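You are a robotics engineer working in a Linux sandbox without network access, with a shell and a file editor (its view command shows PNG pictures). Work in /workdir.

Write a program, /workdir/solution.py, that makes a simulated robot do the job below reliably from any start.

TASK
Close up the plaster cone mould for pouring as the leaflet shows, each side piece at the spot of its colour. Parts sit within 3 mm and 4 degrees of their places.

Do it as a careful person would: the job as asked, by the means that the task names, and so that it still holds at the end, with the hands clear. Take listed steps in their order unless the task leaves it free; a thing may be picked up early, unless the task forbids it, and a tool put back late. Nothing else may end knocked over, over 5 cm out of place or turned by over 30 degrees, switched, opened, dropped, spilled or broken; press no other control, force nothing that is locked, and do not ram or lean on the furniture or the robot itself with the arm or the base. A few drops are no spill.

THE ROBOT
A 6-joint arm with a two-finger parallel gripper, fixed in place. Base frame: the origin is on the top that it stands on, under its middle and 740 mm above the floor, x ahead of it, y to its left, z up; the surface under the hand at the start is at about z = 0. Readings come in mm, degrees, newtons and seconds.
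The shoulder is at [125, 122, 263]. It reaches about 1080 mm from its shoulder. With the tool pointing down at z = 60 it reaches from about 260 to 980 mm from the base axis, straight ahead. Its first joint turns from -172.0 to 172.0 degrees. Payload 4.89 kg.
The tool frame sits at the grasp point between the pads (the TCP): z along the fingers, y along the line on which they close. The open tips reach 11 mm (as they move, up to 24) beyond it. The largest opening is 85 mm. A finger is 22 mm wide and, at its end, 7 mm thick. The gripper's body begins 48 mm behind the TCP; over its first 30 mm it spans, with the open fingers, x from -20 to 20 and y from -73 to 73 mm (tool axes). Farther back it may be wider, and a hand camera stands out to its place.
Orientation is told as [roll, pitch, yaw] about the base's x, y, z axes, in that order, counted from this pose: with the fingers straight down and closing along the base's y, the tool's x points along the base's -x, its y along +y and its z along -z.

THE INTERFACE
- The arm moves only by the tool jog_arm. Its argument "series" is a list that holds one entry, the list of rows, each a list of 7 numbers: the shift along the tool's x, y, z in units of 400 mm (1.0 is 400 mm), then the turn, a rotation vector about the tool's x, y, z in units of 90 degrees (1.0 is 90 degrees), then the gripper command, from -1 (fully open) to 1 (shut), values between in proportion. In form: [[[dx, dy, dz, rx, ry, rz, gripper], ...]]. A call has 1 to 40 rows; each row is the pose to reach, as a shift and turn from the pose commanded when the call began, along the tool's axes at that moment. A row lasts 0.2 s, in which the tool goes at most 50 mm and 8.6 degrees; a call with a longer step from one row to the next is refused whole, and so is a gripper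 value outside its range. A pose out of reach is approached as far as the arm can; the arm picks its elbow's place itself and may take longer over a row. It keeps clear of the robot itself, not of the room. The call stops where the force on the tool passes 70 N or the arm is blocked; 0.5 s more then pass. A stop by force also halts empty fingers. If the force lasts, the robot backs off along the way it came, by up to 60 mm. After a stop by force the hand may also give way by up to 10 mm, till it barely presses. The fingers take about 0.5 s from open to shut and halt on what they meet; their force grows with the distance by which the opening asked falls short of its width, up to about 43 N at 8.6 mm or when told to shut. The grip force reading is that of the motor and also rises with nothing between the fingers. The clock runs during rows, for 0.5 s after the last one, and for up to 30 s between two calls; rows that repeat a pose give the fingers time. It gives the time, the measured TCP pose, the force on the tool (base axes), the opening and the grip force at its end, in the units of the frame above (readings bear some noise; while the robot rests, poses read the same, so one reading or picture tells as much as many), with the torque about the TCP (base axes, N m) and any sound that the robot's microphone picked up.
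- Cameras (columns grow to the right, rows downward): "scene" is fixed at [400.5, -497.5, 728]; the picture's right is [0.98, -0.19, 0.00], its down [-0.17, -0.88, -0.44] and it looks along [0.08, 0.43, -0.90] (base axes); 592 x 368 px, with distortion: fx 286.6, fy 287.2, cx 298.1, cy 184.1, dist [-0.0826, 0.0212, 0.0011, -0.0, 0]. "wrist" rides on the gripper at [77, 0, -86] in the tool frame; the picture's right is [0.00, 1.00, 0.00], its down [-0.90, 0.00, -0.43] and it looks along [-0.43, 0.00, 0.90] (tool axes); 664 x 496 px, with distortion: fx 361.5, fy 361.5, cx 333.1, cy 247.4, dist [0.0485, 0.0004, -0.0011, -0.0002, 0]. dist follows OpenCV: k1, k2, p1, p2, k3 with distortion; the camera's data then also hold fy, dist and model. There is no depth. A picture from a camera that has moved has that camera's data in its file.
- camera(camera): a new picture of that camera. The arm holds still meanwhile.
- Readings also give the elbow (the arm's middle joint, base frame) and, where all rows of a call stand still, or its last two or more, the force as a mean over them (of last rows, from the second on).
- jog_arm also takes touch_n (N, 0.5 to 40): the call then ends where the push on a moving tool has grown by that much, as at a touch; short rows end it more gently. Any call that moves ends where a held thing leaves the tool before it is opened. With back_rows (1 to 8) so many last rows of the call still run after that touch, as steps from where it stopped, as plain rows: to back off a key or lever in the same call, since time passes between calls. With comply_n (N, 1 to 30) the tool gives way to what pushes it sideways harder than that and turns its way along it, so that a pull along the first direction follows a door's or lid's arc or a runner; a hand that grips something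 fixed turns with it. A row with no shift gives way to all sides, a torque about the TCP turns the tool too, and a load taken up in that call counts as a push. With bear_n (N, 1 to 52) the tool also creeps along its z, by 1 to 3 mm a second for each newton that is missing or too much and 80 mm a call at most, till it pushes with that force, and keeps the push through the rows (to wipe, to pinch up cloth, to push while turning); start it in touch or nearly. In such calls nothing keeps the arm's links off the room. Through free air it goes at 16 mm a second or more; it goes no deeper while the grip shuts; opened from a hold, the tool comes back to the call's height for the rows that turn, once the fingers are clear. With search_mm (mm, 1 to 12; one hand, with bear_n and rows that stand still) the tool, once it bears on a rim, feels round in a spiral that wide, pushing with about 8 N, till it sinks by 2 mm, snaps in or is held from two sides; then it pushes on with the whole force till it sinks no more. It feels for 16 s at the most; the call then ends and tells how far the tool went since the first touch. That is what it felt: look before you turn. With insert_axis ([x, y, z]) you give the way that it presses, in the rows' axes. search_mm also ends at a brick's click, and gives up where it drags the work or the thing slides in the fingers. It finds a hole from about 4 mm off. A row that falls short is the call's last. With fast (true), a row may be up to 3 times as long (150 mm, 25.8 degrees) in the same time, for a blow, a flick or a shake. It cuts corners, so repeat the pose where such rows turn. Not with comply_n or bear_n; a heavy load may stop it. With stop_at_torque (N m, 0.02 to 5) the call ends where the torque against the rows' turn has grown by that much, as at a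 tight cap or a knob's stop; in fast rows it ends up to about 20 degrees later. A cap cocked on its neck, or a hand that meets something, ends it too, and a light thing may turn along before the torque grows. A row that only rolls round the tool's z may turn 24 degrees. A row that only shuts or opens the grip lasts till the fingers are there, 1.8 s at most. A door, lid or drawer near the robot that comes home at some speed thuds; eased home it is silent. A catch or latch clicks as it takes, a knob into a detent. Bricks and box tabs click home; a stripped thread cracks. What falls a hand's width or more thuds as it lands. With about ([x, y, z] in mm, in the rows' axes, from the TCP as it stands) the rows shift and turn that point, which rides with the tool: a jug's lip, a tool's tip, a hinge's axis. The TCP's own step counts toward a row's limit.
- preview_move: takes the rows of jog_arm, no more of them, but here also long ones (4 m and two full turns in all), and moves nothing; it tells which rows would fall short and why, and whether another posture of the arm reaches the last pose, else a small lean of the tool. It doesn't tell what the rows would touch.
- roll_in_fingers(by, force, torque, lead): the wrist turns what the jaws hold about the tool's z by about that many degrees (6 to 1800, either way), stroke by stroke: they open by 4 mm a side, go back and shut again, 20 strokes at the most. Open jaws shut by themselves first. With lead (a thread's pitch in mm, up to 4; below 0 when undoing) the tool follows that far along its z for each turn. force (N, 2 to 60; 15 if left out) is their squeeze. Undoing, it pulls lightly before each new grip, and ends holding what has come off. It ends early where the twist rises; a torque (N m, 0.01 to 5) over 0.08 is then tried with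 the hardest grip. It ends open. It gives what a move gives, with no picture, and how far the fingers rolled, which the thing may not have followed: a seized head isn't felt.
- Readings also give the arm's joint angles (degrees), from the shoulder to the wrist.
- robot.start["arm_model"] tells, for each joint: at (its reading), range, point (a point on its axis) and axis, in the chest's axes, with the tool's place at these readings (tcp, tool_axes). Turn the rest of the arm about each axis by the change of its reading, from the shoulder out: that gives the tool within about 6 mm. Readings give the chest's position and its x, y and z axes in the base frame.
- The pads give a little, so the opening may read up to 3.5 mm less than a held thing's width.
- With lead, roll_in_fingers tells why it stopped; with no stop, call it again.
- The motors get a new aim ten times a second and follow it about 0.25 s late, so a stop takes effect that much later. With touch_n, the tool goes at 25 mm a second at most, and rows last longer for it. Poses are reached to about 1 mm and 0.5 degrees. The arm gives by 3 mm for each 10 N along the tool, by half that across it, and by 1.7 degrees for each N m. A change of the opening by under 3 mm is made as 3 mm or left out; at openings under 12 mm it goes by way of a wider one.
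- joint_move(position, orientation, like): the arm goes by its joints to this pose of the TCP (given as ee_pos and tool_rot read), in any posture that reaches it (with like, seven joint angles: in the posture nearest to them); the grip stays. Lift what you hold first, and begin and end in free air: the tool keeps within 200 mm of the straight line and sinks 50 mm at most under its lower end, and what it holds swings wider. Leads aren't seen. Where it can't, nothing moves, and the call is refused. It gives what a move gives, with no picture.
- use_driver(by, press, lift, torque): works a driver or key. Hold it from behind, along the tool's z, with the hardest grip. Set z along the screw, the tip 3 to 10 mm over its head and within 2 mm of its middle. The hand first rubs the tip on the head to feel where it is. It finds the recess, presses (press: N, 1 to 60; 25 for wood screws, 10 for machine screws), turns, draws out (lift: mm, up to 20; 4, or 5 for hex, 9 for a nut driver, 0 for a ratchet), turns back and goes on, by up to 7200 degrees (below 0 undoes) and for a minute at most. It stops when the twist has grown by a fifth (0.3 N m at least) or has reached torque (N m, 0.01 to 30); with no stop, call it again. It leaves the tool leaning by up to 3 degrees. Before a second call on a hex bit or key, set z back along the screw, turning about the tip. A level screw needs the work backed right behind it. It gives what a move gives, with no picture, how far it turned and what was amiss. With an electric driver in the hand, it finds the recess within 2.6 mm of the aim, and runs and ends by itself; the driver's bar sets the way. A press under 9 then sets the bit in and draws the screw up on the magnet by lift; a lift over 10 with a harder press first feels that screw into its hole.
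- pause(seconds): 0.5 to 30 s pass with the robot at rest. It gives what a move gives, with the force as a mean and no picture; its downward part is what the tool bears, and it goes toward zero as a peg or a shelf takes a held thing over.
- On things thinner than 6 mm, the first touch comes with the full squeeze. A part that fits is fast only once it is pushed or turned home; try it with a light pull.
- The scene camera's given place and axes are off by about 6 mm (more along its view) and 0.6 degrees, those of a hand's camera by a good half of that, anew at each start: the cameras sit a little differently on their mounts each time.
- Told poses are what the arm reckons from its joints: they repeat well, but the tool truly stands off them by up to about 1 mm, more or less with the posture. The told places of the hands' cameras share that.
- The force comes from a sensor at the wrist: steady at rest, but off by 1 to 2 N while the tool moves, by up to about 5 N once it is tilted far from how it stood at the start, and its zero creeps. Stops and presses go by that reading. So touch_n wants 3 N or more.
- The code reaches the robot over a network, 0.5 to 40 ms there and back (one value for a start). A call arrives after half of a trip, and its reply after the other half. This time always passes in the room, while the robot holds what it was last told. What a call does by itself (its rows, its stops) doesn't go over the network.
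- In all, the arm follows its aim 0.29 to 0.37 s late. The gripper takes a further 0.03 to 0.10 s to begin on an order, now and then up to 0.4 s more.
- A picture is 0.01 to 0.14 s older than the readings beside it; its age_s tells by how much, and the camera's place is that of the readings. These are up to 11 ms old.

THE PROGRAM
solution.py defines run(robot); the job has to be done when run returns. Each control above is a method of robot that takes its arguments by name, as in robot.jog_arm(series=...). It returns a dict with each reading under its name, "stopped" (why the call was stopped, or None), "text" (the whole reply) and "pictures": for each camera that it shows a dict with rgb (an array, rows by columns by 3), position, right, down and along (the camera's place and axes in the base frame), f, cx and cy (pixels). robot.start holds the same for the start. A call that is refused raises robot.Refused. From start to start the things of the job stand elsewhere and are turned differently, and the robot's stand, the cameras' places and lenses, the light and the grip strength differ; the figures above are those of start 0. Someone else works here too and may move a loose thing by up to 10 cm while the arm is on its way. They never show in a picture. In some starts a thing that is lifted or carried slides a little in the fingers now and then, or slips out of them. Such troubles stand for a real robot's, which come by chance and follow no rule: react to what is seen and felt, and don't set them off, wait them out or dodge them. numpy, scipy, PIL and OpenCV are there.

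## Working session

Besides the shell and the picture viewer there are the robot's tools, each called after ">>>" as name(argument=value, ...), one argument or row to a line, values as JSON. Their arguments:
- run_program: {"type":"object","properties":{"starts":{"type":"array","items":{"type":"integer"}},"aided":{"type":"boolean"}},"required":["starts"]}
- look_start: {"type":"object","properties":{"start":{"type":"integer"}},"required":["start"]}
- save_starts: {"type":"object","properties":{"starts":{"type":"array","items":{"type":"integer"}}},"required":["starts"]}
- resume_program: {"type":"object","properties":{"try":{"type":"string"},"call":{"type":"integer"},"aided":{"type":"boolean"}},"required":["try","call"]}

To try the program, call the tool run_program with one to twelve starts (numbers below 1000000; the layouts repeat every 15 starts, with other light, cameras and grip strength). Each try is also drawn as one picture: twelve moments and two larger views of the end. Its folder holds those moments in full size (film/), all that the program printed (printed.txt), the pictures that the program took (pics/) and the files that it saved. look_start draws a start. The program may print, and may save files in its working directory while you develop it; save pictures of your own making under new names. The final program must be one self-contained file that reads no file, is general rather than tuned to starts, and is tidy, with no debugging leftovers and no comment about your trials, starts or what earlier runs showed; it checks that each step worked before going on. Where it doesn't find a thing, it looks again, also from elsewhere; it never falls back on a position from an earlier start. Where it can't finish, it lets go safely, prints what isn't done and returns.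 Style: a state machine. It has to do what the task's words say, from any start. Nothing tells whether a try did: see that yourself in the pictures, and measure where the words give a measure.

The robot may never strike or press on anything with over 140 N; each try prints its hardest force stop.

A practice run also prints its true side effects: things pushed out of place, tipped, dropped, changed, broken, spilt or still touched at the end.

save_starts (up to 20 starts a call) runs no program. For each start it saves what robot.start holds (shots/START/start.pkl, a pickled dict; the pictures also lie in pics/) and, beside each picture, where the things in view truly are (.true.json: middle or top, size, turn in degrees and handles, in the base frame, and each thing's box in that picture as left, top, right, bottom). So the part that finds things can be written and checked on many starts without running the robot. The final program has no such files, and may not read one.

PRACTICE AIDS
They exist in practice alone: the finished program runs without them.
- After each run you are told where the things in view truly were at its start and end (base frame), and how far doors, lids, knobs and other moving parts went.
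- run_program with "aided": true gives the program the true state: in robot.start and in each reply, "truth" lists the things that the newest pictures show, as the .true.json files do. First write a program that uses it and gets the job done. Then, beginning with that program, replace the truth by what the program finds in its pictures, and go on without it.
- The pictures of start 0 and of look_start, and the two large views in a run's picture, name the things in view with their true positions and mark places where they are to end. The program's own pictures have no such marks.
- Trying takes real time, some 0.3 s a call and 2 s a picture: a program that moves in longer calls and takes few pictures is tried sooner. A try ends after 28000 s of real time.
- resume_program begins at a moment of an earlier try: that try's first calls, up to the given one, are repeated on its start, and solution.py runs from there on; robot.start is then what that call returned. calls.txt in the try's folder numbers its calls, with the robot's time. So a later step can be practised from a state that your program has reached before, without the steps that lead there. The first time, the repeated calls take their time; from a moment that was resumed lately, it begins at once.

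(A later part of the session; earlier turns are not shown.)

>>> run_program(
  starts=[126,129,130,134,150,136],
  aided=true,
)

```text
start 126: the program ran to its end; ended at 548 s after 439 calls; force stops 0; side effects: none; picture: runs/027_start126/film.png
truly, at the start (base frame, mm): mould foot middle [555.0, -29.0, 18.0], turned 57.0 degrees; mould tip insert middle [641.0, 171.0, 12.0], turned -93.0 degrees; red spotted mould piece middle [343.0, -91.0, 48.0], turned 130.0 degrees; blue spotted mould piece middle [734.0, 96.0, 48.0], turned 2.0 degrees; yellow spotted mould piece middle [616.0, 247.0, 48.0], turned 77.0 degrees; green spotted mould piece middle [465.0, -192.0, 48.0], turned 22.0 degrees; mould hoop middle [297.0, -267.0, 9.0], turned 29.0 degrees; mould cover middle [803.0, 412.0, 18.0], turned 97.0 degrees; pouring funnel middle [906.0, 196.0, 31.0], turned 19.0 degrees; leaflet middle [412.0, 327.0, 133.0], turned 46.0 degrees
truly, at the end (base frame, mm): mould foot middle [555.0, -29.0, 18.0], turned 57.0 degrees; red spotted mould piece middle [551.0, 1.0, 76.0], turned 57.0 degrees; blue spotted mould piece middle [524.0, -40.0, 76.0], turned 57.0 degrees; yellow spotted mould piece middle [563.0, -65.0, 76.0], turned 57.0 degrees; green spotted mould piece middle [589.0, -25.0, 76.0], turned 57.0 degrees; mould hoop middle [555.0, -29.0, 87.0], turned 57.0 degrees; mould cover middle [555.0, -29.0, 135.0], turned 66.0 degrees; pouring funnel middle [556.0, -28.0, 158.0], turned 0.0 degrees
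The mould is closed.

start 129: the program ran to its end; ended at 591 s after 427 calls; force stops 0; side effects: none; picture: runs/027_start129/film.png
truly, at the start (base frame, mm): mould foot middle [524.0, -239.0, 18.0], turned -100.0 degrees; mould tip insert middle [461.0, -456.0, 12.0], turned -119.0 degrees; red spotted mould piece middle [307.0, -326.0, 48.0], turned -108.0 degrees; blue spotted mould piece middle [573.0, -389.0, 48.0], turned -77.0 degrees; yellow spotted mould piece middle [676.0, -322.0, 48.0], turned 160.0 degrees; green spotted mould piece middle [386.0, -436.0, 48.0], turned 160.0 degrees; mould hoop middle [141.0, -330.0, 9.0], turned 64.0 degrees; mould cover middle [900.0, -158.0, 18.0], turned -83.0 degrees; pouring funnel middle [606.0, -483.0, 31.0], turned 124.0 degrees; leaflet middle [450.0, 4.0, 133.0], turned 0.0 degrees; plaster cone cast middle [870.0, 40.0, 49.0], turned 0.0 degrees
truly, at the end (base frame, mm): mould foot middle [524.0, -239.0, 18.0], turned -100.0 degrees; red spotted mould piece middle [539.0, -265.0, 76.0], turned -100.0 degrees; blue spotted mould piece middle [549.0, -217.0, 76.0], turned -100.0 degrees; yellow spotted mould piece middle [503.0, -209.0, 76.0], turned -100.0 degrees; green spotted mould piece middle [494.0, -257.0, 76.0], turned -100.0 degrees; mould hoop middle [524.0, -239.0, 87.0], turned 80.0 degrees; mould cover middle [524.0, -239.0, 135.0], turned -106.0 degrees; pouring funnel middle [524.0, -239.0, 158.0], turned 132.0 degrees; leaflet middle [450.0, 6.0, 133.0], turned 0.0 degrees
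The mould is closed.

start 130: the program ran to its end; ended at 497 s after 406 calls; force stops 0; side effects: none; picture: runs/027_start130/film.png
truly, at the start (base frame, mm): mould foot middle [510.0, -300.0, 18.0], turned 74.0 degrees; mould tip insert middle [551.0, -492.0, 12.0], turned -29.0 degrees; red spotted mould piece middle [343.0, -276.0, 48.0], turned 37.0 degrees; blue spotted mould piece middle [659.0, -460.0, 48.0], turned -124.0 degrees; yellow spotted mould piece middle [669.0, -221.0, 48.0], turned -121.0 degrees; green spotted mould piece middle [465.0, -451.0, 48.0], turned -11.0 degrees; mould hoop middle [101.0, -331.0, 9.0], turned -62.0 degrees; mould cover middle [889.0, -231.0, 18.0], turned 66.0 degrees; pouring funnel middle [856.0, -406.0, 31.0], turned 82.0 degrees; leaflet middle [463.0, -54.0, 133.0], turned 5.0 degrees
truly, at the end (base frame, mm): mould foot middle [510.0, -300.0, 18.0], turned 74.0 degrees; red spotted mould piece middle [498.0, -273.0, 76.0], turned 73.0 degrees; blue spotted mould piece middle [484.0, -319.0, 76.0], turned 74.0 degrees; yellow spotted mould piece middle [528.0, -332.0, 76.0], turned 73.0 degrees; green spotted mould piece middle [542.0, -286.0, 76.0], turned 73.0 degrees; mould hoop middle [510.0, -300.0, 87.0], turned 73.0 degrees; mould cover middle [511.0, -300.0, 135.0], turned 46.0 degrees; pouring funnel middle [511.0, -300.0, 158.0], turned 64.0 degrees; leaflet middle [464.0, -53.0, 133.0], turned 5.0 degrees
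The mould is closed.

start 134: the program ran to its end; ended at 562 s after 440 calls; force stops 0; side effects: none; picture: runs/027_start134/film.png
truly, at the start (base frame, mm): mould foot middle [476.0, -355.0, 18.0], turned 94.0 degrees; mould tip insert middle [241.0, -408.0, 12.0], turned -4.0 degrees; red spotted mould piece middle [274.0, -262.0, 48.0], turned -129.0 degrees; blue spotted mould piece middle [627.0, -353.0, 48.0], turned -137.0 degrees; yellow spotted mould piece middle [650.0, -205.0, 48.0], turned -54.0 degrees; green spotted mould piece middle [313.0, -418.0, 48.0], turned 63.0 degrees; mould hoop middle [102.0, -355.0, 9.0], turned -145.0 degrees; mould cover middle [889.0, -336.0, 18.0], turned -42.0 degrees; pouring funnel middle [741.0, -263.0, 31.0], turned -134.0 degrees; leaflet middle [454.0, -32.0, 133.0], turned 7.0 degrees; plaster cone cast middle [870.0, -10.0, 49.0], turned 0.0 degrees; drilled block middle [770.0, -435.0, 16.0], turned 0.0 degrees
truly, at the end (base frame, mm): mould foot middle [476.0, -355.0, 18.0], turned 94.0 degrees; red spotted mould piece middle [455.0, -333.0, 76.0], turned 94.0 degrees; blue spotted mould piece middle [458.0, -382.0, 76.0], turned 94.0 degrees; yellow spotted mould piece middle [504.0, -379.0, 76.0], turned 94.0 degrees; green spotted mould piece middle [501.0, -330.0, 76.0], turned 94.0 degrees; mould hoop middle [476.0, -355.0, 87.0], turned -86.0 degrees; mould cover middle [476.0, -355.0, 135.0], turned -71.0 degrees; pouring funnel middle [476.0, -355.0, 158.0], turned -161.0 degrees; leaflet middle [454.0, -31.0, 133.0], turned 7.0 degrees
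pick: the blue piece is not where it was
The mould is closed.

start 150: the program ran to its end; ended at 550 s after 424 calls; force stops 0; side effects: none; picture: runs/027_start150/film.png
truly, at the start (base frame, mm): mould foot middle [436.0, -413.0, 18.0], turned -173.0 degrees; red spotted mould piece middle [269.0, -304.0, 48.0], turned -79.0 degrees; blue spotted mould piece middle [596.0, -445.0, 48.0], turned -45.0 degrees; yellow spotted mould piece middle [690.0, -259.0, 48.0], turned -152.0 degrees; green spotted mould piece middle [290.0, -435.0, 48.0], turned -153.0 degrees; mould hoop middle [91.0, -403.0, 9.0], turned -49.0 degrees; mould cover middle [926.0, -334.0, 18.0], turned -109.0 degrees; pouring funnel middle [602.0, -262.0, 31.0], turned 98.0 degrees; drilled block middle [770.0, -435.0, 16.0], turned 0.0 degrees; leaflet middle [437.0, -30.0, 133.0], turned 8.0 degrees
truly, at the end (base frame, mm): mould foot middle [436.0, -413.0, 18.0], turned -173.0 degrees; red spotted mould piece middle [415.0, -435.0, 76.0], turned -173.0 degrees; blue spotted mould piece middle [464.0, -430.0, 76.0], turned -174.0 degrees; yellow spotted mould piece middle [458.0, -385.0, 76.0], turned -174.0 degrees; green spotted mould piece middle [410.0, -390.0, 76.0], turned -173.0 degrees; mould hoop middle [436.0, -414.0, 87.0], turned 7.0 degrees; mould cover middle [436.0, -414.0, 135.0], turned -146.0 degrees; pouring funnel middle [437.0, -414.0, 158.0], turned 76.0 degrees; leaflet middle [438.0, -28.0, 133.0], turned 8.0 degrees
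carry: the blue piece is not gripped well
The mould is closed.

start 136: the program ran to its end; ended at 514 s after 406 calls; force stops 0; side effects: none; picture: runs/027_start136/film.png
truly, at the start (base frame, mm): mould foot middle [532.0, 31.0, 18.0], turned -60.0 degrees; mould tip insert middle [759.0, 230.0, 12.0], turned 133.0 degrees; red spotted mould piece middle [355.0, -22.0, 48.0], turned 95.0 degrees; blue spotted mould piece middle [715.0, 102.0, 48.0], turned 80.0 degrees; yellow spotted mould piece middle [572.0, 258.0, 48.0], turned 122.0 degrees; green spotted mould piece middle [523.0, -179.0, 48.0], turned 72.0 degrees; mould hoop middle [301.0, -191.0, 9.0], turned 4.0 degrees; mould cover middle [714.0, 331.0, 18.0], turned 6.0 degrees; pouring funnel middle [844.0, 194.0, 31.0], turned 180.0 degrees; leaflet middle [385.0, 317.0, 133.0], turned 38.0 degrees; plaster cone cast middle [587.0, 573.0, 49.0], turned 45.0 degrees
truly, at the end (base frame, mm): mould foot middle [532.0, 31.0, 18.0], turned -60.0 degrees; red spotted mould piece middle [561.0, 21.0, 76.0], turned -60.0 degrees; yellow spotted mould piece middle [498.0, 41.0, 76.0], turned -60.0 degrees; green spotted mould piece middle [522.0, -1.0, 76.0], turned -60.0 degrees; mould hoop middle [533.0, 32.0, 87.0], turned 120.0 degrees; mould cover middle [534.0, 32.0, 135.0], turned -21.0 degrees; pouring funnel middle [533.0, 32.0, 158.0], turned 165.0 degrees; leaflet middle [385.0, 317.0, 133.0], turned 38.0 degrees
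pick: the tip insert is not where it was
The mould is closed.
```

```bash
cd /workdir; ls; cat build.sh; wc -l src/*.py; ls runs | tail -20; awk 'length>120 {print FILENAME": "FNR": "length}' src/*.py
```

```text
build.sh
dev
pics
runs
shots
solution.py
src
start0
#!/bin/sh
cd /workdir
if [ "$1" = dev ]; then cat src/*.py dev/wrap.py > solution.py; [ -n "$2" ] && sed -i "s/^STOP_AT=None/STOP_AT='$2'/" solution.py; else cat src/*.py > solution.py; fi
python -c "import ast;ast.parse(open('solution.py').read())" && wc -l solution.py
   19 src/00_head.py
   87 src/10_geometry.py
  133 src/20_mesh.py
   90 src/30_things.py
  106 src/40_hand.py
   86 src/45_catalogue.py
  169 src/50_view.py
  120 src/55_fit.py
  206 src/60_world.py
  153 src/70_arm.py
  262 src/75_pilot.py
  113 src/78_scout.py
  349 src/80_job.py
 1893 total
022_start3
023_start122
023_start124
023_start125
023_start126
023_start127
023_start128
024_start7
025_start3
026_start126
026_start129
026_start130
026_start134
026_start136
027_start126
027_start129
027_start130
027_start134
027_start136
027_start150
src/60_world.py: 149: 124
src/75_pilot.py: 45: 121
src/75_pilot.py: 94: 121
src/75_pilot.py: 209: 123
src/78_scout.py: 94: 121
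src/78_scout.py: 105: 121
src/80_job.py: 177: 123
```

```bash
cd /workdir; cat src/00_head.py src/10_geometry.py src/20_mesh.py src/30_things.py
```

```text
"""Closes up the plaster cone mould as its leaflet shows.

Every thing is found in the wrist camera's pictures by matching its shape. The parts go onto the
foot one by one: tip insert, red, blue, yellow and green side pieces, hoop, cover, funnel.
Lengths are in mm, angles in degrees; a pose is a 4 x 4 matrix in the base frame.
"""
import collections
import enum
import functools
import heapq
import itertools
import math

import cv2
import numpy as np
from scipy import ndimage
from scipy.spatial import ConvexHull, cKDTree
from scipy.spatial.transform import Rotation


# ---------------------------------------------------------------- geometry

X, Y, Z = np.eye(3)


def length(v):
    return np.linalg.norm(v, axis=-1)


def unit(v):
    v = np.asarray(v, float)
    return v / np.maximum(length(v)[..., None], 1e-12)


def turn(rotvec):
    """Rotation matrix of a rotation vector."""
    return cv2.Rodrigues(np.radians(np.asarray(rotvec, float)))[0]


def rotvec_of(matrix):
    return Rotation.from_matrix(matrix[:3, :3]).as_rotvec(degrees=True)


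def frame(at=(0, 0, 0), axes=None):
    pose = np.eye(4)
    pose[:3, 3] = at
    if axes is not None:
        pose[:3, :3] = axes
    return pose


def inverse(pose):
    return frame(-pose[:3, :3].T @ pose[:3, 3], pose[:3, :3].T)


def carry(pose, points):
    return np.asarray(points, float) @ pose[:3, :3].T + pose[:3, 3]


def shifted(pose, by):
    return frame(pose[:3, 3] + by, pose[:3, :3])


def backed(pose, by):
    """The pose drawn back along its own z."""
    return shifted(pose, -by * pose[:3, 2])


def heading(degrees):
    return np.array([math.cos(math.radians(degrees)), math.sin(math.radians(degrees)), 0.0])


def bearing(v):
    return math.degrees(math.atan2(v[1], v[0]))


def angle_between(a, b):
    return math.degrees(math.acos(max(-1.0, min(1.0, unit(a) @ unit(b)))))


def tilt_of(pose):
    return angle_between(pose[:3, 2], Z)


def wrapped(degrees):
    return (degrees + 180) % 360 - 180


def rotation_onto(a, b):
    """The least rotation that takes direction a to direction b."""
    axis = np.cross(a, b)
    if length(axis) < 1e-9:
        axis = np.cross(a, X if abs(unit(a)[0]) < 0.9 else Y)
    return turn(unit(axis) * angle_between(a, b))


def disc_grid(radius, step):
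    """Level offsets on a square grid within a circle."""
    line = np.arange(-(radius // step), radius // step + 1) * step
    points = np.stack(np.meshgrid(line, line, [0.0]), axis=-1).reshape(-1, 3)
    return points[length(points) <= radius]


def thinned(items, most):
    return items[::len(items) // most + 1]

# ---------------------------------------------------------------- meshes

class Mesh:
    """Triangles of a solid, with sample points on its edges and faces."""

    def __init__(self):
        self.vertices = np.zeros((0, 3))
        self.faces = []
        self.face_tones = []

    def add(self, points, faces, tone):
        first = len(self.vertices)
        self.vertices = np.vstack([self.vertices, np.reshape(points, (-1, 3))])
        self.faces += [[first + i for i in face] for face in faces]
        self.face_tones += [tone] * len(faces)
        return self

    def join(self, other, pose):
        self.add(carry(pose, other.vertices), other.faces, None)
        self.face_tones[-len(other.faces):] = other.face_tones
        return self

    def sweep(self, grid, tone, full_turn=True):
        """grid[i][j]: point j of a closed profile (up outside, down inside) at station i."""
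        n, m = np.shape(grid)[:2]
        faces = [[i * m + j, (i + 1) % n * m + j, (i + 1) % n * m + (j + 1) % m, i * m + (j + 1) % m]
                 for i in range(n if full_turn else n - 1) for j in range(m)]
        if not full_turn:
            for j in range(m // 2 - 1):
                quad = [j, j + 1, m - 2 - j, m - 1 - j]
                faces += [quad, [(n - 1) * m + k for k in quad[::-1]]]
        return self.add(grid, faces, tone)

    def lathe(self, profile, tone, sides=40):
        swell = 2 / (1 + math.cos(math.pi / sides))
        return self.sweep([[heading(360 * i / sides) * r * swell + Z * z for r, z in profile]
                           for i in range(sides)], tone)

    def box(self, low, high, tone):
        corners = list(itertools.product(*zip(low, high)))
        faces = [[0, 1, 3, 2], [4, 6, 7, 5], [0, 4, 5, 1], [2, 3, 7, 6], [0, 2, 6, 4], [1, 5, 7, 3]]
        return self.add(corners, faces, tone)

    def spot(self, middle, normal, radius, tone):
        axes = rotation_onto(Z, normal)
        rim = [middle + axes @ (heading(15 * i) * radius * 1.004 + 0.1 * Z) for i in range(24)]
        return self.add(rim, [list(range(24))], tone)

    def finish(self, spacing):
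        v = self.vertices
        normals = unit([np.cross(v[f], v[np.roll(f, -1)]).sum(axis=0) for f in self.faces])
        fans = np.array([(f[0], f[k], f[k + 1], i)
                         for i, f in enumerate(self.faces) for k in range(1, len(f) - 1)])
        self.triangles = v[fans[:, :3]]
        self.normals = normals[fans[:, 3]]
        self.tones = np.array(self.face_tones)[fans[:, 3]]
        self.hull = ConvexHull(v)
        self.corners = v[self.hull.vertices]
        self.middle = (v.min(axis=0) + v.max(axis=0)) / 2
        self.radius = length(v - self.middle).max()
        self.sample_edges(normals, spacing)
        self.sample_faces(spacing)
        return self

    def sample_edges(self, normals, spacing):
        v, neighbours, samples = self.vertices, {}, []
        for i, face in enumerate(self.faces):
            for a, b in zip(face, np.roll(face, -1)):
                neighbours.setdefault((min(a, b), max(a, b)), []).append(i)
        for (a, b), sides in neighbours.items():
            span = length(v[b] - v[a])
            bend = angle_between(normals[sides[0]], normals[sides[-1]]) if len(sides) > 1 else 180
            if bend > 0.5 and span > 0.5:
                n = max(1, round(span / spacing))
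                hollow = (v[self.faces[sides[-1]]].mean(axis=0) - v[a]) @ normals[sides[0]] > 0.01
                samples += [(a, b, sides[0], sides[-1], (k + 0.5) / n, span / n, bend, hollow) for k in range(n)]
        a, b, left, right, part, self.lengths, bend, hollow = np.array(samples).T
        a, b, left, right = (k.astype(int) for k in (a, b, left, right))
        self.points = v[a] + (v[b] - v[a]) * part[:, None]
        self.tangents = unit(v[b] - v[a])
        self.sides = normals[left], normals[right]
        self.crease = bend > 25
        self.faint = (bend < 60) | (hollow > 0)

    def sample_faces(self, spacing):
        """Scatters points over the faces: many for distances, a few of each tone for matching."""
        dice = np.random.default_rng(0)
        a, b, c = self.triangles.transpose(1, 0, 2)
        areas = length(np.cross(b - a, c - a)) / 2
        owners = dice.choice(len(areas), round(2 * areas.sum() / spacing ** 2), p=areas / areas.sum())
        scattered = np.einsum("ij,ijk->ik", dice.dirichlet((1, 1, 1), len(owners)), self.triangles[owners])
        self.surface = np.vstack([scattered, self.points])
        self.tree = cKDTree(self.surface)
        few = np.concatenate([np.flatnonzero(self.tones[owners] == tone)[:100] for tone in set(self.tones)])
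        self.patches, self.patch_owners = scattered[few], owners[few]

    def cast(self, eye, points):
        """For the rays from eye through points: the triangle met first (or -1) and how far
        along the way to the point that is."""
        front = np.flatnonzero(((eye - self.triangles[:, 0]) * self.normals).sum(axis=1) > 1e-3)
        a, b, c = (self.triangles[front] - eye).transpose(1, 0, 2)
        volume = (a * np.cross(b, c)).sum(axis=1)[:, None]
        volume[np.abs(volume) < 1e-6] = -1e-6
        rays = points - eye
        u, v, w = (rays @ (np.cross(p, q) / volume).T for p, q in ((b, c), (c, a), (a, b)))
        nearness = np.where((u >= 0) & (v >= 0) & (w >= 0), u + v + w, 0)
        if not nearness.size:
            return np.full(len(points), -1), np.full(len(points), np.inf)
        best = nearness.argmax(axis=1)
        nearest = nearness[np.arange(len(points)), best]
        return np.where(nearest > 0, front[best], -1), 1 / np.maximum(nearest, 1e-9)

    def hides(self, eye, points):
        return self.cast(eye, points)[1] < 1 - 0.7 / length(points - eye)

    def visible_edges(self, eye, most=2000):
        """Indices of the samples on creases and on the silhouette, as seen from eye, and their
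        weights: their lengths, less on faint creases."""
        towards = unit(eye - self.points)
        left, right = ((towards * side).sum(axis=1) for side in self.sides)
        silhouette = left * right < 0
        shown = thinned(np.flatnonzero(self.crease & (np.maximum(left, right) > 0.08) | silhouette), most)
        shown = shown[~self.hides(eye, self.points[shown])]
        return shown, (self.lengths * np.where(self.faint & ~silhouette, 0.25, 1))[shown]

    def visible_patches(self, eye):
        """Points on the faces that are seen from eye, and their tones."""
        facing = (unit(eye - self.patches) * self.normals[self.patch_owners]).sum(axis=1) > 0.3
        points, owners = self.patches[facing], self.patch_owners[facing]
        met, part = self.cast(eye, points)
        shown = (part > 0.998) & (self.tones[met] == self.tones[owners])
        return points[shown], self.tones[owners[shown]]

# ---------------------------------------------------------------- the shapes of the things

WHITE, RED, BLUE, YELLOW, GREEN, SALMON, DARK, GREY, BROWN, PALE = range(10)
SPOT_ORDER = (RED, BLUE, YELLOW, GREEN)             # anticlockwise round the foot
SECTORS = (-14, 96, 192, 264, 346)                  # where the side pieces part, degrees


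def octagon(half, z):
    short = half * (1.2 * math.sqrt(2) - 1)
    return [turn(Z * 90 * q) @ corner for q in range(4) for corner in ([half, short, z], [short, half, z])]


def cone_radius(z):
    """Radius of the cavity at height z of a side piece."""
    return 6.5 + (z - 16.5) * 0.3516


def foot_mesh():
    mesh = Mesh().box((-84.7, -84.7, 0), (84.7, 84.7, 14), DARK)
    rim = [(68, 14), (68, 36), (53, 36), (50.8, 33), (50.8, 28)]
    mesh.sweep([[[half * x, half * y, z] for half, z in rim]
                for x, y in ((1, -1), (1, 1), (-1, 1), (-1, -1))], WHITE)
    mesh.sweep([[ray * r + Z * z for r, z in ((60 / abs(ray).max(), 27), (60 / abs(ray).max(), 28),
                                              (15.52, 28), (15.52, 20), (0.1, 20), (0.1, 15))]
                for ray in map(heading, range(0, 360, 9))], WHITE)
    for q, tone in enumerate(SPOT_ORDER):
        mesh.spot(heading(45 + 90 * q) * 85 + Z * 36, Z, 6.75, tone)
    return mesh


def piece_mesh(q):
    first, last = (math.radians(a - 90 * q) for a in SECTORS[q:q + 2])
    gap, steps = 0.35, np.arange(13) / 4
    outer, inner = [], []
    for z, half, radius in ((0, 48, 15.9), (3, 50, 15.9), (16.49, 50, 15.9), (16.5, 50, 0), (50, 50, 0),
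                            (50.01, 47, 0), (79.5, 47, 0), (95, 44.35, 0)):
        radius = radius or cone_radius(z)
        corners = np.array([[half, half * math.tan(first) + gap, z], *octagon(half, z)[:2],
                            [half / math.tan(last) + gap, half, z]])
        outer.append(np.stack([np.interp(steps, range(4), c) for c in corners.T], axis=1))
        angles = np.degrees(np.linspace(first + gap / radius, last - gap / radius, 13))
        inner.append([heading(a) * radius + Z * z for a in angles])
    grid = np.array(outer + inner[::-1]).transpose(1, 0, 2) @ turn(Z * 90 * q).T
    outward = heading(45 + 90 * q)
    return (Mesh().sweep(grid, WHITE, full_turn=False)
            .spot(outward * 43.65 + Z * 95, Z, 7.45, SPOT_ORDER[q])
            .spot(outward * 60 + Z * 28, outward, 9, SPOT_ORDER[q]))


def hoop_mesh():
    wall = [octagon(50.9, 0), octagon(50.9, 18), octagon(47.7, 18), octagon(47.7, 0)]
    return (Mesh().sweep(np.array(wall).transpose(1, 0, 2), GREY)
            .box((50.9, -8, 1.5), (77.7, 8, 18), DARK).box((-77.7, -8, 1.5), (-50.9, 8, 18), DARK))


def insert_mesh():
    return Mesh().lathe([(13, 0), (15, 3), (15, 23.1), (14.1, 24), (6.33, 24), (1, 8), (1, 0)], SALMON)


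def cover_mesh():
    return Mesh().lathe([(30, 0), (31, 6), (44, 6), (44, 17), (43, 18), (22, 18), (22, 35), (21, 36),
                         (10, 36), (8.5, 34), (8.5, 0)], WHITE)


def funnel_mesh():
    return Mesh().lathe([(6.2, 0), (7.9, 6), (7.9, 22), (11.3, 24), (28, 52), (29, 62), (25.9, 62),
                         (25.6, 51.5), (4.4, 23), (4.4, 0)], BLUE)


def block_mesh():
    return Mesh().box((-35, -35, 0), (35, 35, 32), BROWN)


def cast_mesh():
    return Mesh().lathe([(33.5, 0), (0.5, 97), (0.1, 97), (0.1, 0)], WHITE)


def leaflet_mesh():
    board = [(-96.5, 4), (-94.8, 3), (55.7, 264), (54, 265)]
    prop = [(-94, 3), (85, 3), (-2, 160), (-4, 160)]
    mesh = Mesh().box((-210, -96, 0), (210, 96.5, 3), GREY)
    for profile, ends, tone in ((board, (-210, 210), WHITE), (prop, (-127, -125), GREY), (prop, (125, 127), GREY)):
        mesh.sweep([[[x, y, z] for y, z in profile[::-1]] for x in ends], tone, full_turn=False)
    return mesh


def stand_mesh():
    """The robot's own plate and pedestal."""
    return Mesh().box((-115, -216, 70), (152, 135, 100), DARK).lathe([(165, 0), (150, 70), (1, 70), (1, 0)], DARK)
```

```bash
cd /workdir; cat src/40_hand.py src/45_catalogue.py src/50_view.py
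```

```text
# ---------------------------------------------------------------- the hand and its grips

FULL_OPENING = 85.1
Grip = collections.namedtuple("Grip", "tool width squeeze cost seats")


def tip_reach(opening):
    """How far the fingertips stand beyond the TCP."""
    return math.sqrt(57.5 ** 2 - (opening / 2 - 5.7) ** 2) - 33.2


@functools.lru_cache(maxsize=None)
def finger_mesh(opening):
    """The fingers as they hide things from the camera, with a little to spare."""
    mesh, half, tip = Mesh(), opening / 2, tip_reach(opening)
    for side in (1, -1):
        for wide, low, high, back, front in ((12.5, half - 1, half + 9, tip - 40, tip + 1.5),
                                             (11, half + 7, half + 19, tip - 50, tip - 6),
                                             (21, half - 3, half + 24, -70, tip - 36),
                                             (21, min(half - 3, 8), 80, -70, tip - 48)):
            low, high = sorted((side * low, side * high))
            mesh.box((-wide, low, back), (wide, high, front), DARK)
    return mesh.finish(50)


@functools.lru_cache(maxsize=None)
def hand_balls(opening):
    """Balls (x, y, z, radius) in the tool frame that cover fingers, gripper and camera."""
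    half, tip = opening / 2, tip_reach(opening)
    balls = [(0, 0, -100, 42), (0, 0, -140, 45), (0, 0, -190, 48), (0, 0, -242, 62),
             (85, 0, -108, 38), (45, 0, -115, 30), (0, 0, -70, 25)]
    for side in (1, -1):
        balls += [(x, side * (half + 4), tip - back, 4) for x in (-7, 0, 7) for back in (4, 12, 22, 32)]
        balls += [(0, side * (half + 11), tip - back, 8) for back in (16, 28)]
        balls += [(x, side * (half + 11), tip - 48, 12) for x in (-8, 8)]
        balls += [(0, side * (half / 2 + 32), -58, 21), (0, side * 28, -68, 22)]
    return np.array(balls, float)


def pinches(middle, closing, width, depths, swings, leans=(0,), squeeze=0, cost=0, seats=True):
    """Grips, in a thing's frame, that pinch it at middle along closing with the fingertips a depth
    beyond. The hand comes from above, swung about the closing line and leaning along it."""
    across = np.cross(closing, -Z)
    grips = []
    for depth, swing, lean, flip in itertools.product(depths, swings, leans, (0, 180)):
        axes = turn(closing * swing) @ turn(across * lean) @ np.array([across, closing, -Z]).T @ turn(Z * flip)
        tool = frame(middle + axes[:, 2] * (depth - tip_reach(width)), axes)
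        grips.append(Grip(tool, width, squeeze, cost + 2 * (depths[0] - depth), seats))
    return grips


def round_pinches(z, *shape, **manner):
    return [grip for a in range(0, 180, 15) for grip in pinches(Z * z, heading(a), *shape, **manner)]


def piece_grips(q):
    """Across the wall from the cavity to the outside; or, to stand it up, across a parting face."""
    inner, outer = math.sqrt(cone_radius(62) ** 2 - 10 ** 2), 56.4
    outward = heading(45 + 90 * q)
    grips = pinches(outward * (inner + outer) / 2 + Z * 62, outward, outer - inner, (0,),
                    (0, 6, -6, 12, -12), (0, 5, 10))
    for cut, face in ((SECTORS[q + 1], 90 * q), (SECTORS[q], 90 * q + 90)):
        on_cut = heading(cut) * 26
        width = 50 - on_cut @ heading(face)
        closing = heading(face + ((cut - face) % 180 - 90) / 2)
        for z, cost in ((38, 0), (54, 10)):
            grips += pinches(on_cut + heading(face) * width / 2 + Z * z, closing, width, (12,),
                             range(-180, 180, 10), cost=cost, seats=False)
    return grips


def hoop_grips():
    """By a lug; or, to move it first, by its wall."""
    grips = []
    for a in (0, 180):
        grips += pinches(heading(a) * 66 + Z * 12, heading(a + 90), 16, (8, 5), (8, 18, 28, 0, -12, -24, -36))
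    for a in range(0, 360, 90):
        for along in ((-22, 22) if a % 180 == 0 else (0,)):
            grips += pinches(heading(a) * 49.3 + heading(a + 90) * along + Z * 11, heading(a), 3.2, (7, 3),
                             range(-36, 37, 12), cost=30, seats=False)
    return grips


def insert_grips():
    return (round_pinches(19, 30, (8, 4, 0), (0, 10, -10, 20, -20, 35, -35, 50, -50))
            + round_pinches(10, 30, (5,), range(-180, 180, 20), seats=False))


def cover_grips():
    return (round_pinches(29, 44, (8, 5, 2), (0, 10, -10, 20, -20, 28, -28, 35, -35))
            + round_pinches(-3, 61, (8, 4), range(120, 241, 10), seats=False))


def funnel_grips():
    return (round_pinches(57, 57.5, (11,), (0, 10, -10, 20, -20, 30, -30, 40, -40, 55, -55), squeeze=53)
            + round_pinches(13, 15.8, (5,), range(-180, 180, 15), squeeze=11, seats=False))


def leaflet_grips():
    down = unit([0, -150.5, -261])
    normal = np.cross(X, down)
    return [Grip(frame([x, 55, 264.5] + down * (30 - tip_reach(2)),
                       np.array([np.cross(side * normal, down), side * normal, down]).T), 2, 0, abs(x) / 10, True)
            for x in (0, -60, 60) for side in (1, -1)]


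# ---------------------------------------------------------------- the things

class Thing:
    """A rigid thing. period is the least turn about z that leaves it alike, 0 if it is round;
    cues tells the tones by which it is spotted, with the least area of each in mm2."""

    def __init__(self, name, mesh, period, cues, grips=(), spacing=2.5):
        self.name, self.mesh, self.period = name, mesh.finish(spacing), period
        self.cues, self.grips = cues, grips
        self.lookalikes = range(90, period, 90) if name in ("foot", "hoop") else ()
        self.pose = None                            # where it is an obstacle
        self.place = None                           # where it was seen last
        self.sure = False

    @property
    def middle(self):
        return carry(self.pose, self.mesh.middle)

    def put(self, pose):
        self.pose, self.sure = pose, True
        self.place = self.middle

    def lose(self):
        self.pose, self.sure = None, False

    def undersides(self, effort):
        """The directions, in its own frame, that may point down: upright at effort 0, on any face
        that bears it at 1, and any at 2."""
        if effort == 0:
            return [-Z]
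        if effort == 1:
            planes, centre = self.mesh.hull.equations, self.mesh.surface.mean(axis=0)
            feet = centre - planes[:, :3] * (planes @ [*centre, 1])[:, None]
            downs = planes[(feet @ planes[:, :3].T + planes[:, 3]).max(axis=1) < 0.3, :3]
        else:
            downs = [heading(137.5 * k) * math.sqrt(1 - z * z) + Z * z for k, z in enumerate(np.linspace(-1, 1, 70))]
        if not self.period:
            downs = [Y * math.hypot(x, y) + Z * z for x, y, z in downs]
        kept = [-Z]
        for down in downs:
            if min(angle_between(down, other) for other in kept) > 8:
                kept.append(down)
        return kept

    def attitudes(self, effort):
        """The orientations in which to look for it."""
        for down in self.undersides(effort):
            axes = rotation_onto(down, -Z)
            girth = length(((self.mesh.corners - self.mesh.middle) @ axes.T)[:, :2]).max()
            period = self.period if abs(down[2]) > 0.999 else self.period or 360
            steps = math.ceil(math.radians(period) * girth / (8, 8, 14)[effort])
            for yaw in np.linspace(0, period, max(steps, 1), endpoint=False):
                yield turn(Z * yaw) @ axes


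class Part(Thing):
    """A part of the mould. seat is the height of its place in the foot's frame; it comes in by
    the stages, offsets from that place."""

    def __init__(self, name, mesh, period, cues, grips, seat, stages):
        super().__init__(name, mesh, period, cues, grips)
        self.seat, self.stages = frame(Z * seat), stages
        self.seated = False


@functools.lru_cache(maxsize=None)
def mould_mesh(foot, *parts):
    """The foot with these parts in their places."""
    mesh = Mesh().join(foot.mesh, frame())
    for part in parts:
        mesh.join(part.mesh, part.seat)
    return mesh.finish(3) if parts else foot.mesh


def mould_parts():
    """The parts in the leaflet's order."""
    pieces = [Part(f"{colour} piece", piece_mesh(q), 360, {SPOT_ORDER[q]: 40, WHITE: 500}, piece_grips(q), 28,
                   [heading(45 + 90 * q) * out + Z * up for out, up in ((28, 18), (5, 12), (0.6, 12))])
              for q, colour in enumerate(("red", "blue", "yellow", "green"))]
    return [Part("tip insert", insert_mesh(), 0, {SALMON: 200}, insert_grips(), 20, [Z * 28, Z * 12]),
            *pieces,
            Part("hoop", hoop_mesh(), 180, {GREY: 250}, hoop_grips(), 78, [Z * 58, Z * 49]),
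            Part("cover", cover_mesh(), 0, {WHITE: 1200, PALE: 1200}, cover_grips(), 117, [Z * 22, Z * 10]),
            Part("funnel", funnel_mesh(), 0, {BLUE: 600}, funnel_grips(), 127, [Z * 41, Z * 30])]


# ---------------------------------------------------------------- pictures

ANY = (-9, 9)
TONE_RANGES = {                                     # hue, saturation and lightness, against white
    WHITE: ((-180, 180), (0, 0.1), (-0.5, 9)), GREY: ((-180, 180), (0, 0.075), (-1.7, 9)),
    DARK: ((-180, 180), (0, 0.15), (-9, -0.85)), RED: ((-10, 17), (0.62, 9), ANY),
    BLUE: ((-170, -130), (0.35, 9), ANY), YELLOW: ((40, 60), (0.3, 9), ANY), GREEN: ((90, 160), (0.3, 9), ANY),
    SALMON: ((8, 25), (0.38, 1.3), ANY), BROWN: ((15, 32), (0.33, 0.8), (-9, -0.55)),
    PALE: ((-180, 180), (0, 0.27), (-0.85, 9))}     # and lighter than what is round it
NEUTRAL_TONES = (WHITE, GREY, DARK, PALE)
EDGE_WAYS = 8
TABLE_RADIUS = 1150                                 # what lies farther from the robot is background


class Camera:
    """The wrist camera: its lens, its white, and where it sits on the tool."""

    def __init__(self, picture, tool):
        self.focal = np.array([picture["f"], picture.get("fy", picture["f"])])
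        self.centre = np.array([picture["cx"], picture["cy"]])
        self.size = np.array(picture["rgb"].shape[1::-1])
        matrix = np.array([[self.focal[0], 0, self.centre[0]], [0, self.focal[1], self.centre[1]], [0, 0, 1]])
        self.maps = cv2.initUndistortRectifyMap(matrix, np.array(picture.get("dist", np.zeros(5)), float), None,
                                                matrix, tuple(map(int, self.size)), cv2.CV_32FC1)
        self.whole = np.all([(m >= 1) & (m <= n - 2) for m, n in zip(self.maps, self.size)], axis=0)
        self.told_mount = inverse(tool) @ frame(picture["position"], self.axes_of(picture))
        self.mount = self.told_mount.copy()
        self.white = np.zeros(3)

    @staticmethod
    def axes_of(picture):
        return Rotation.from_matrix(np.array([picture["right"], picture["down"], picture["along"]]).T).as_matrix()

    def learn_white(self, colours):
        lightness = colours.min(axis=1)
        white = np.median(colours[lightness >= np.percentile(lightness, 98.5)], axis=0)
        if white.min() > self.white.min():
            self.white = white


class View:
    """One picture, freed of distortion, with the pose of the tool that took it."""

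    def __init__(self, camera, picture, position, opening):
        self.camera = camera
        self.tool = frame(position, Camera.axes_of(picture) @ camera.told_mount[:3, :3].T)
        self.fingers = finger_mesh(round(min(max(opening, 0), 85)))
        self.rgb = cv2.remap(picture["rgb"], *camera.maps, cv2.INTER_CUBIC, borderMode=cv2.BORDER_REPLICATE)
        self.smooth = cv2.GaussianBlur(self.rgb.astype(np.float32), (0, 0), 0.7)
        self.near = length(self.on_level(np.indices(camera.size).T, 100)) < TABLE_RADIUS
        camera.learn_white((self.smooth * self.near[..., None])[::2, ::2].reshape(-1, 3))

    @property
    def pose(self):
        return self.tool @ self.camera.mount

    @property
    def eye(self):
        return self.pose[:3, 3]

    def project(self, points):
        local = carry(inverse(self.pose), points)
        return local[..., :2] / np.maximum(local[..., 2:], 1) * self.camera.focal + self.camera.centre

    def on_level(self, pixels, z):
        """The points at height z that these pixels show."""
        flat = (np.asarray(pixels, float) - self.camera.centre) / self.camera.focal
        rays = np.concatenate([flat, np.ones_like(flat[..., :1])], axis=-1) @ self.pose[:3, :3].T
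        return self.eye + rays * (z - self.eye[2]) / np.minimum(rays[..., 2:], -1e-3)

    def pixel_size(self, point):
        return max(carry(inverse(self.pose), point)[2], 1) / self.camera.focal[0]

    def index(self, points):
        """Rows and columns of the pixels that show points, held within the picture."""
        pixels = np.clip(self.project(points) + 0.5, 0, self.camera.size - 1).astype(int)
        return pixels[..., 1], pixels[..., 0]

    def shows(self, points, others=()):
        """Which points are in the picture and hidden neither by the fingers nor by other things."""
        pixels = self.project(points)
        shown = ((pixels > 4) & (pixels < self.camera.size - 5)).all(axis=1) & self.camera.whole[self.index(points)]
        for mesh, pose in [(self.fingers, self.tool)] + [(t.mesh, t.pose) for t in others]:
            eye, local = carry(inverse(pose), self.eye), carry(inverse(pose), points)
            behind = shown & (length(np.cross(unit(local - eye), mesh.middle - eye)) < mesh.radius)
            if behind.any():
                shown[behind] = ~mesh.hides(eye, local[behind])
        return shown

    def silhouette(self, mesh, pose):
        mask = np.zeros(self.rgb.shape[:2], np.uint8)
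        triangles = carry(pose, mesh.triangles)
        triangles = triangles[((triangles - self.eye) @ self.pose[:3, 2] > 10).all(axis=1)]
        for corners in self.project(triangles).round().astype(np.int32):
            cv2.fillConvexPoly(mask, corners, 1)
        return mask > 0

    def unhidden(self):
        """The pixels that show the room rather than the fingers or nothing."""
        mask = self.camera.whole & ~self.silhouette(self.fingers, self.tool)
        return ndimage.binary_erosion(mask, iterations=2)

    def tones(self):
        """For each tone, the pixels that have it."""
        red, green, blue = np.log((cv2.GaussianBlur(self.smooth, (0, 0), 0.8) + 4) / (self.camera.white + 4)).T
        chroma = (red - (green + blue) / 2 + 0.866j * (green - blue)).T
        measures = np.angle(chroma, deg=True), np.abs(chroma), (red + green + blue).T / 3
        masks = np.array([np.all([(low <= m) & (m <= high) for m, (low, high) in zip(measures, TONE_RANGES[tone])],
                                 axis=0) & self.unhidden for tone in sorted(TONE_RANGES)])
        grey = self.smooth.mean(axis=2)
        grey[~self.unhidden] = np.median(grey[self.unhidden])
        masks[PALE] &= grey > 1.25 * cv2.medianBlur(grey.astype(np.uint8), 141)
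        return masks

    def paper(self):
        """1 within white patches, -1 beside them, 0 where the table can't be seen."""
        white = cv2.morphologyEx(self.tones[WHITE].astype(np.uint8), cv2.MORPH_CLOSE, np.ones((7, 7)))
        return np.where(self.unhidden & self.near, 2.0 * ndimage.binary_fill_holes(white) - 1, 0)

    def signs(self):
        """Maps of how near each pixel is to an edge of each way, and then to each tone."""
        lightness = np.sqrt(64 / (self.smooth.mean(axis=2, keepdims=True) + 8))
        slopes = sum(cv2.Sobel(self.smooth, cv2.CV_32F, *order) * factor
                     for order, factor in (((1, 0), 1), ((0, 1), 1j))) * lightness / 8
        doubled = (slopes ** 2).sum(axis=2)
        strength = np.abs(doubled) / (np.abs(doubled) + 4 ** 2)
        maps = [strength * np.maximum(np.cos(np.angle(doubled) - 2 * math.pi * k / EDGE_WAYS), 0) ** 3
                for k in range(EDGE_WAYS)]
        maps = [cv2.dilate(m.astype(np.float32), np.ones((3, 3))) for m in maps] + list(self.tones)
        return np.array([np.where(self.unhidden, cv2.GaussianBlur(m.astype(np.float32), (0, 0), 1.3), 0.25)
                         for m in maps], np.float32)

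    def edges_across(self, pixels, normals, reach):
        """For each pixel, the offsets and strengths of the four clearest edges that cross its
        normal within reach."""
        steps = np.arange(-reach - 1, reach + 1.01, 0.5)
        along = normals[:, ::-1] * (-1, 1)
        profile = 0
        for aside in (-2, -1, 0, 1, 2):
            at = (pixels + aside * along)[:, None] + steps[:, None] * normals[:, None]
            profile = profile + cv2.remap(self.smooth, at.astype(np.float32), None, cv2.INTER_LINEAR,
                                          borderMode=cv2.BORDER_REPLICATE) / 5
        slope = length(profile[:, 2:] - profile[:, :-2]) * np.sqrt(64 / (profile.mean(axis=(1, 2))[:, None] + 8))
        before, here, after = slope[:, :-2], slope[:, 1:-1], slope[:, 2:]
        offsets = steps[2:-2] + 0.25 * (before - after) / np.minimum(before - 2 * here + after, -1e-6)
        strengths = np.where((here >= before) & (here > after), here, 0)
        best = np.argsort(-strengths, axis=1)[:, :4]
        return np.take_along_axis(offsets, best, 1), np.take_along_axis(strengths, best, 1)


class Outline:
    """The edges of a thing that one view should show, as pixels with their normals."""

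    def __init__(self, view, mesh, pose, others=()):
        edges, weights = mesh.visible_edges(carry(inverse(pose), view.eye))
        shown = view.shows(carry(pose, mesh.points[edges]), others)
        self.share = shown.mean() if len(edges) else 0.0
        self.edges = edges[shown]
        self.points = carry(pose, mesh.points[self.edges])
        self.pixels = view.project(self.points)
        along = view.project(self.points + mesh.tangents[self.edges] @ pose[:3, :3].T) - self.pixels
        self.normals = unit(along)[:, ::-1] * (-1, 1)
        self.weights = np.minimum(length(along), 3) * weights[shown]
```

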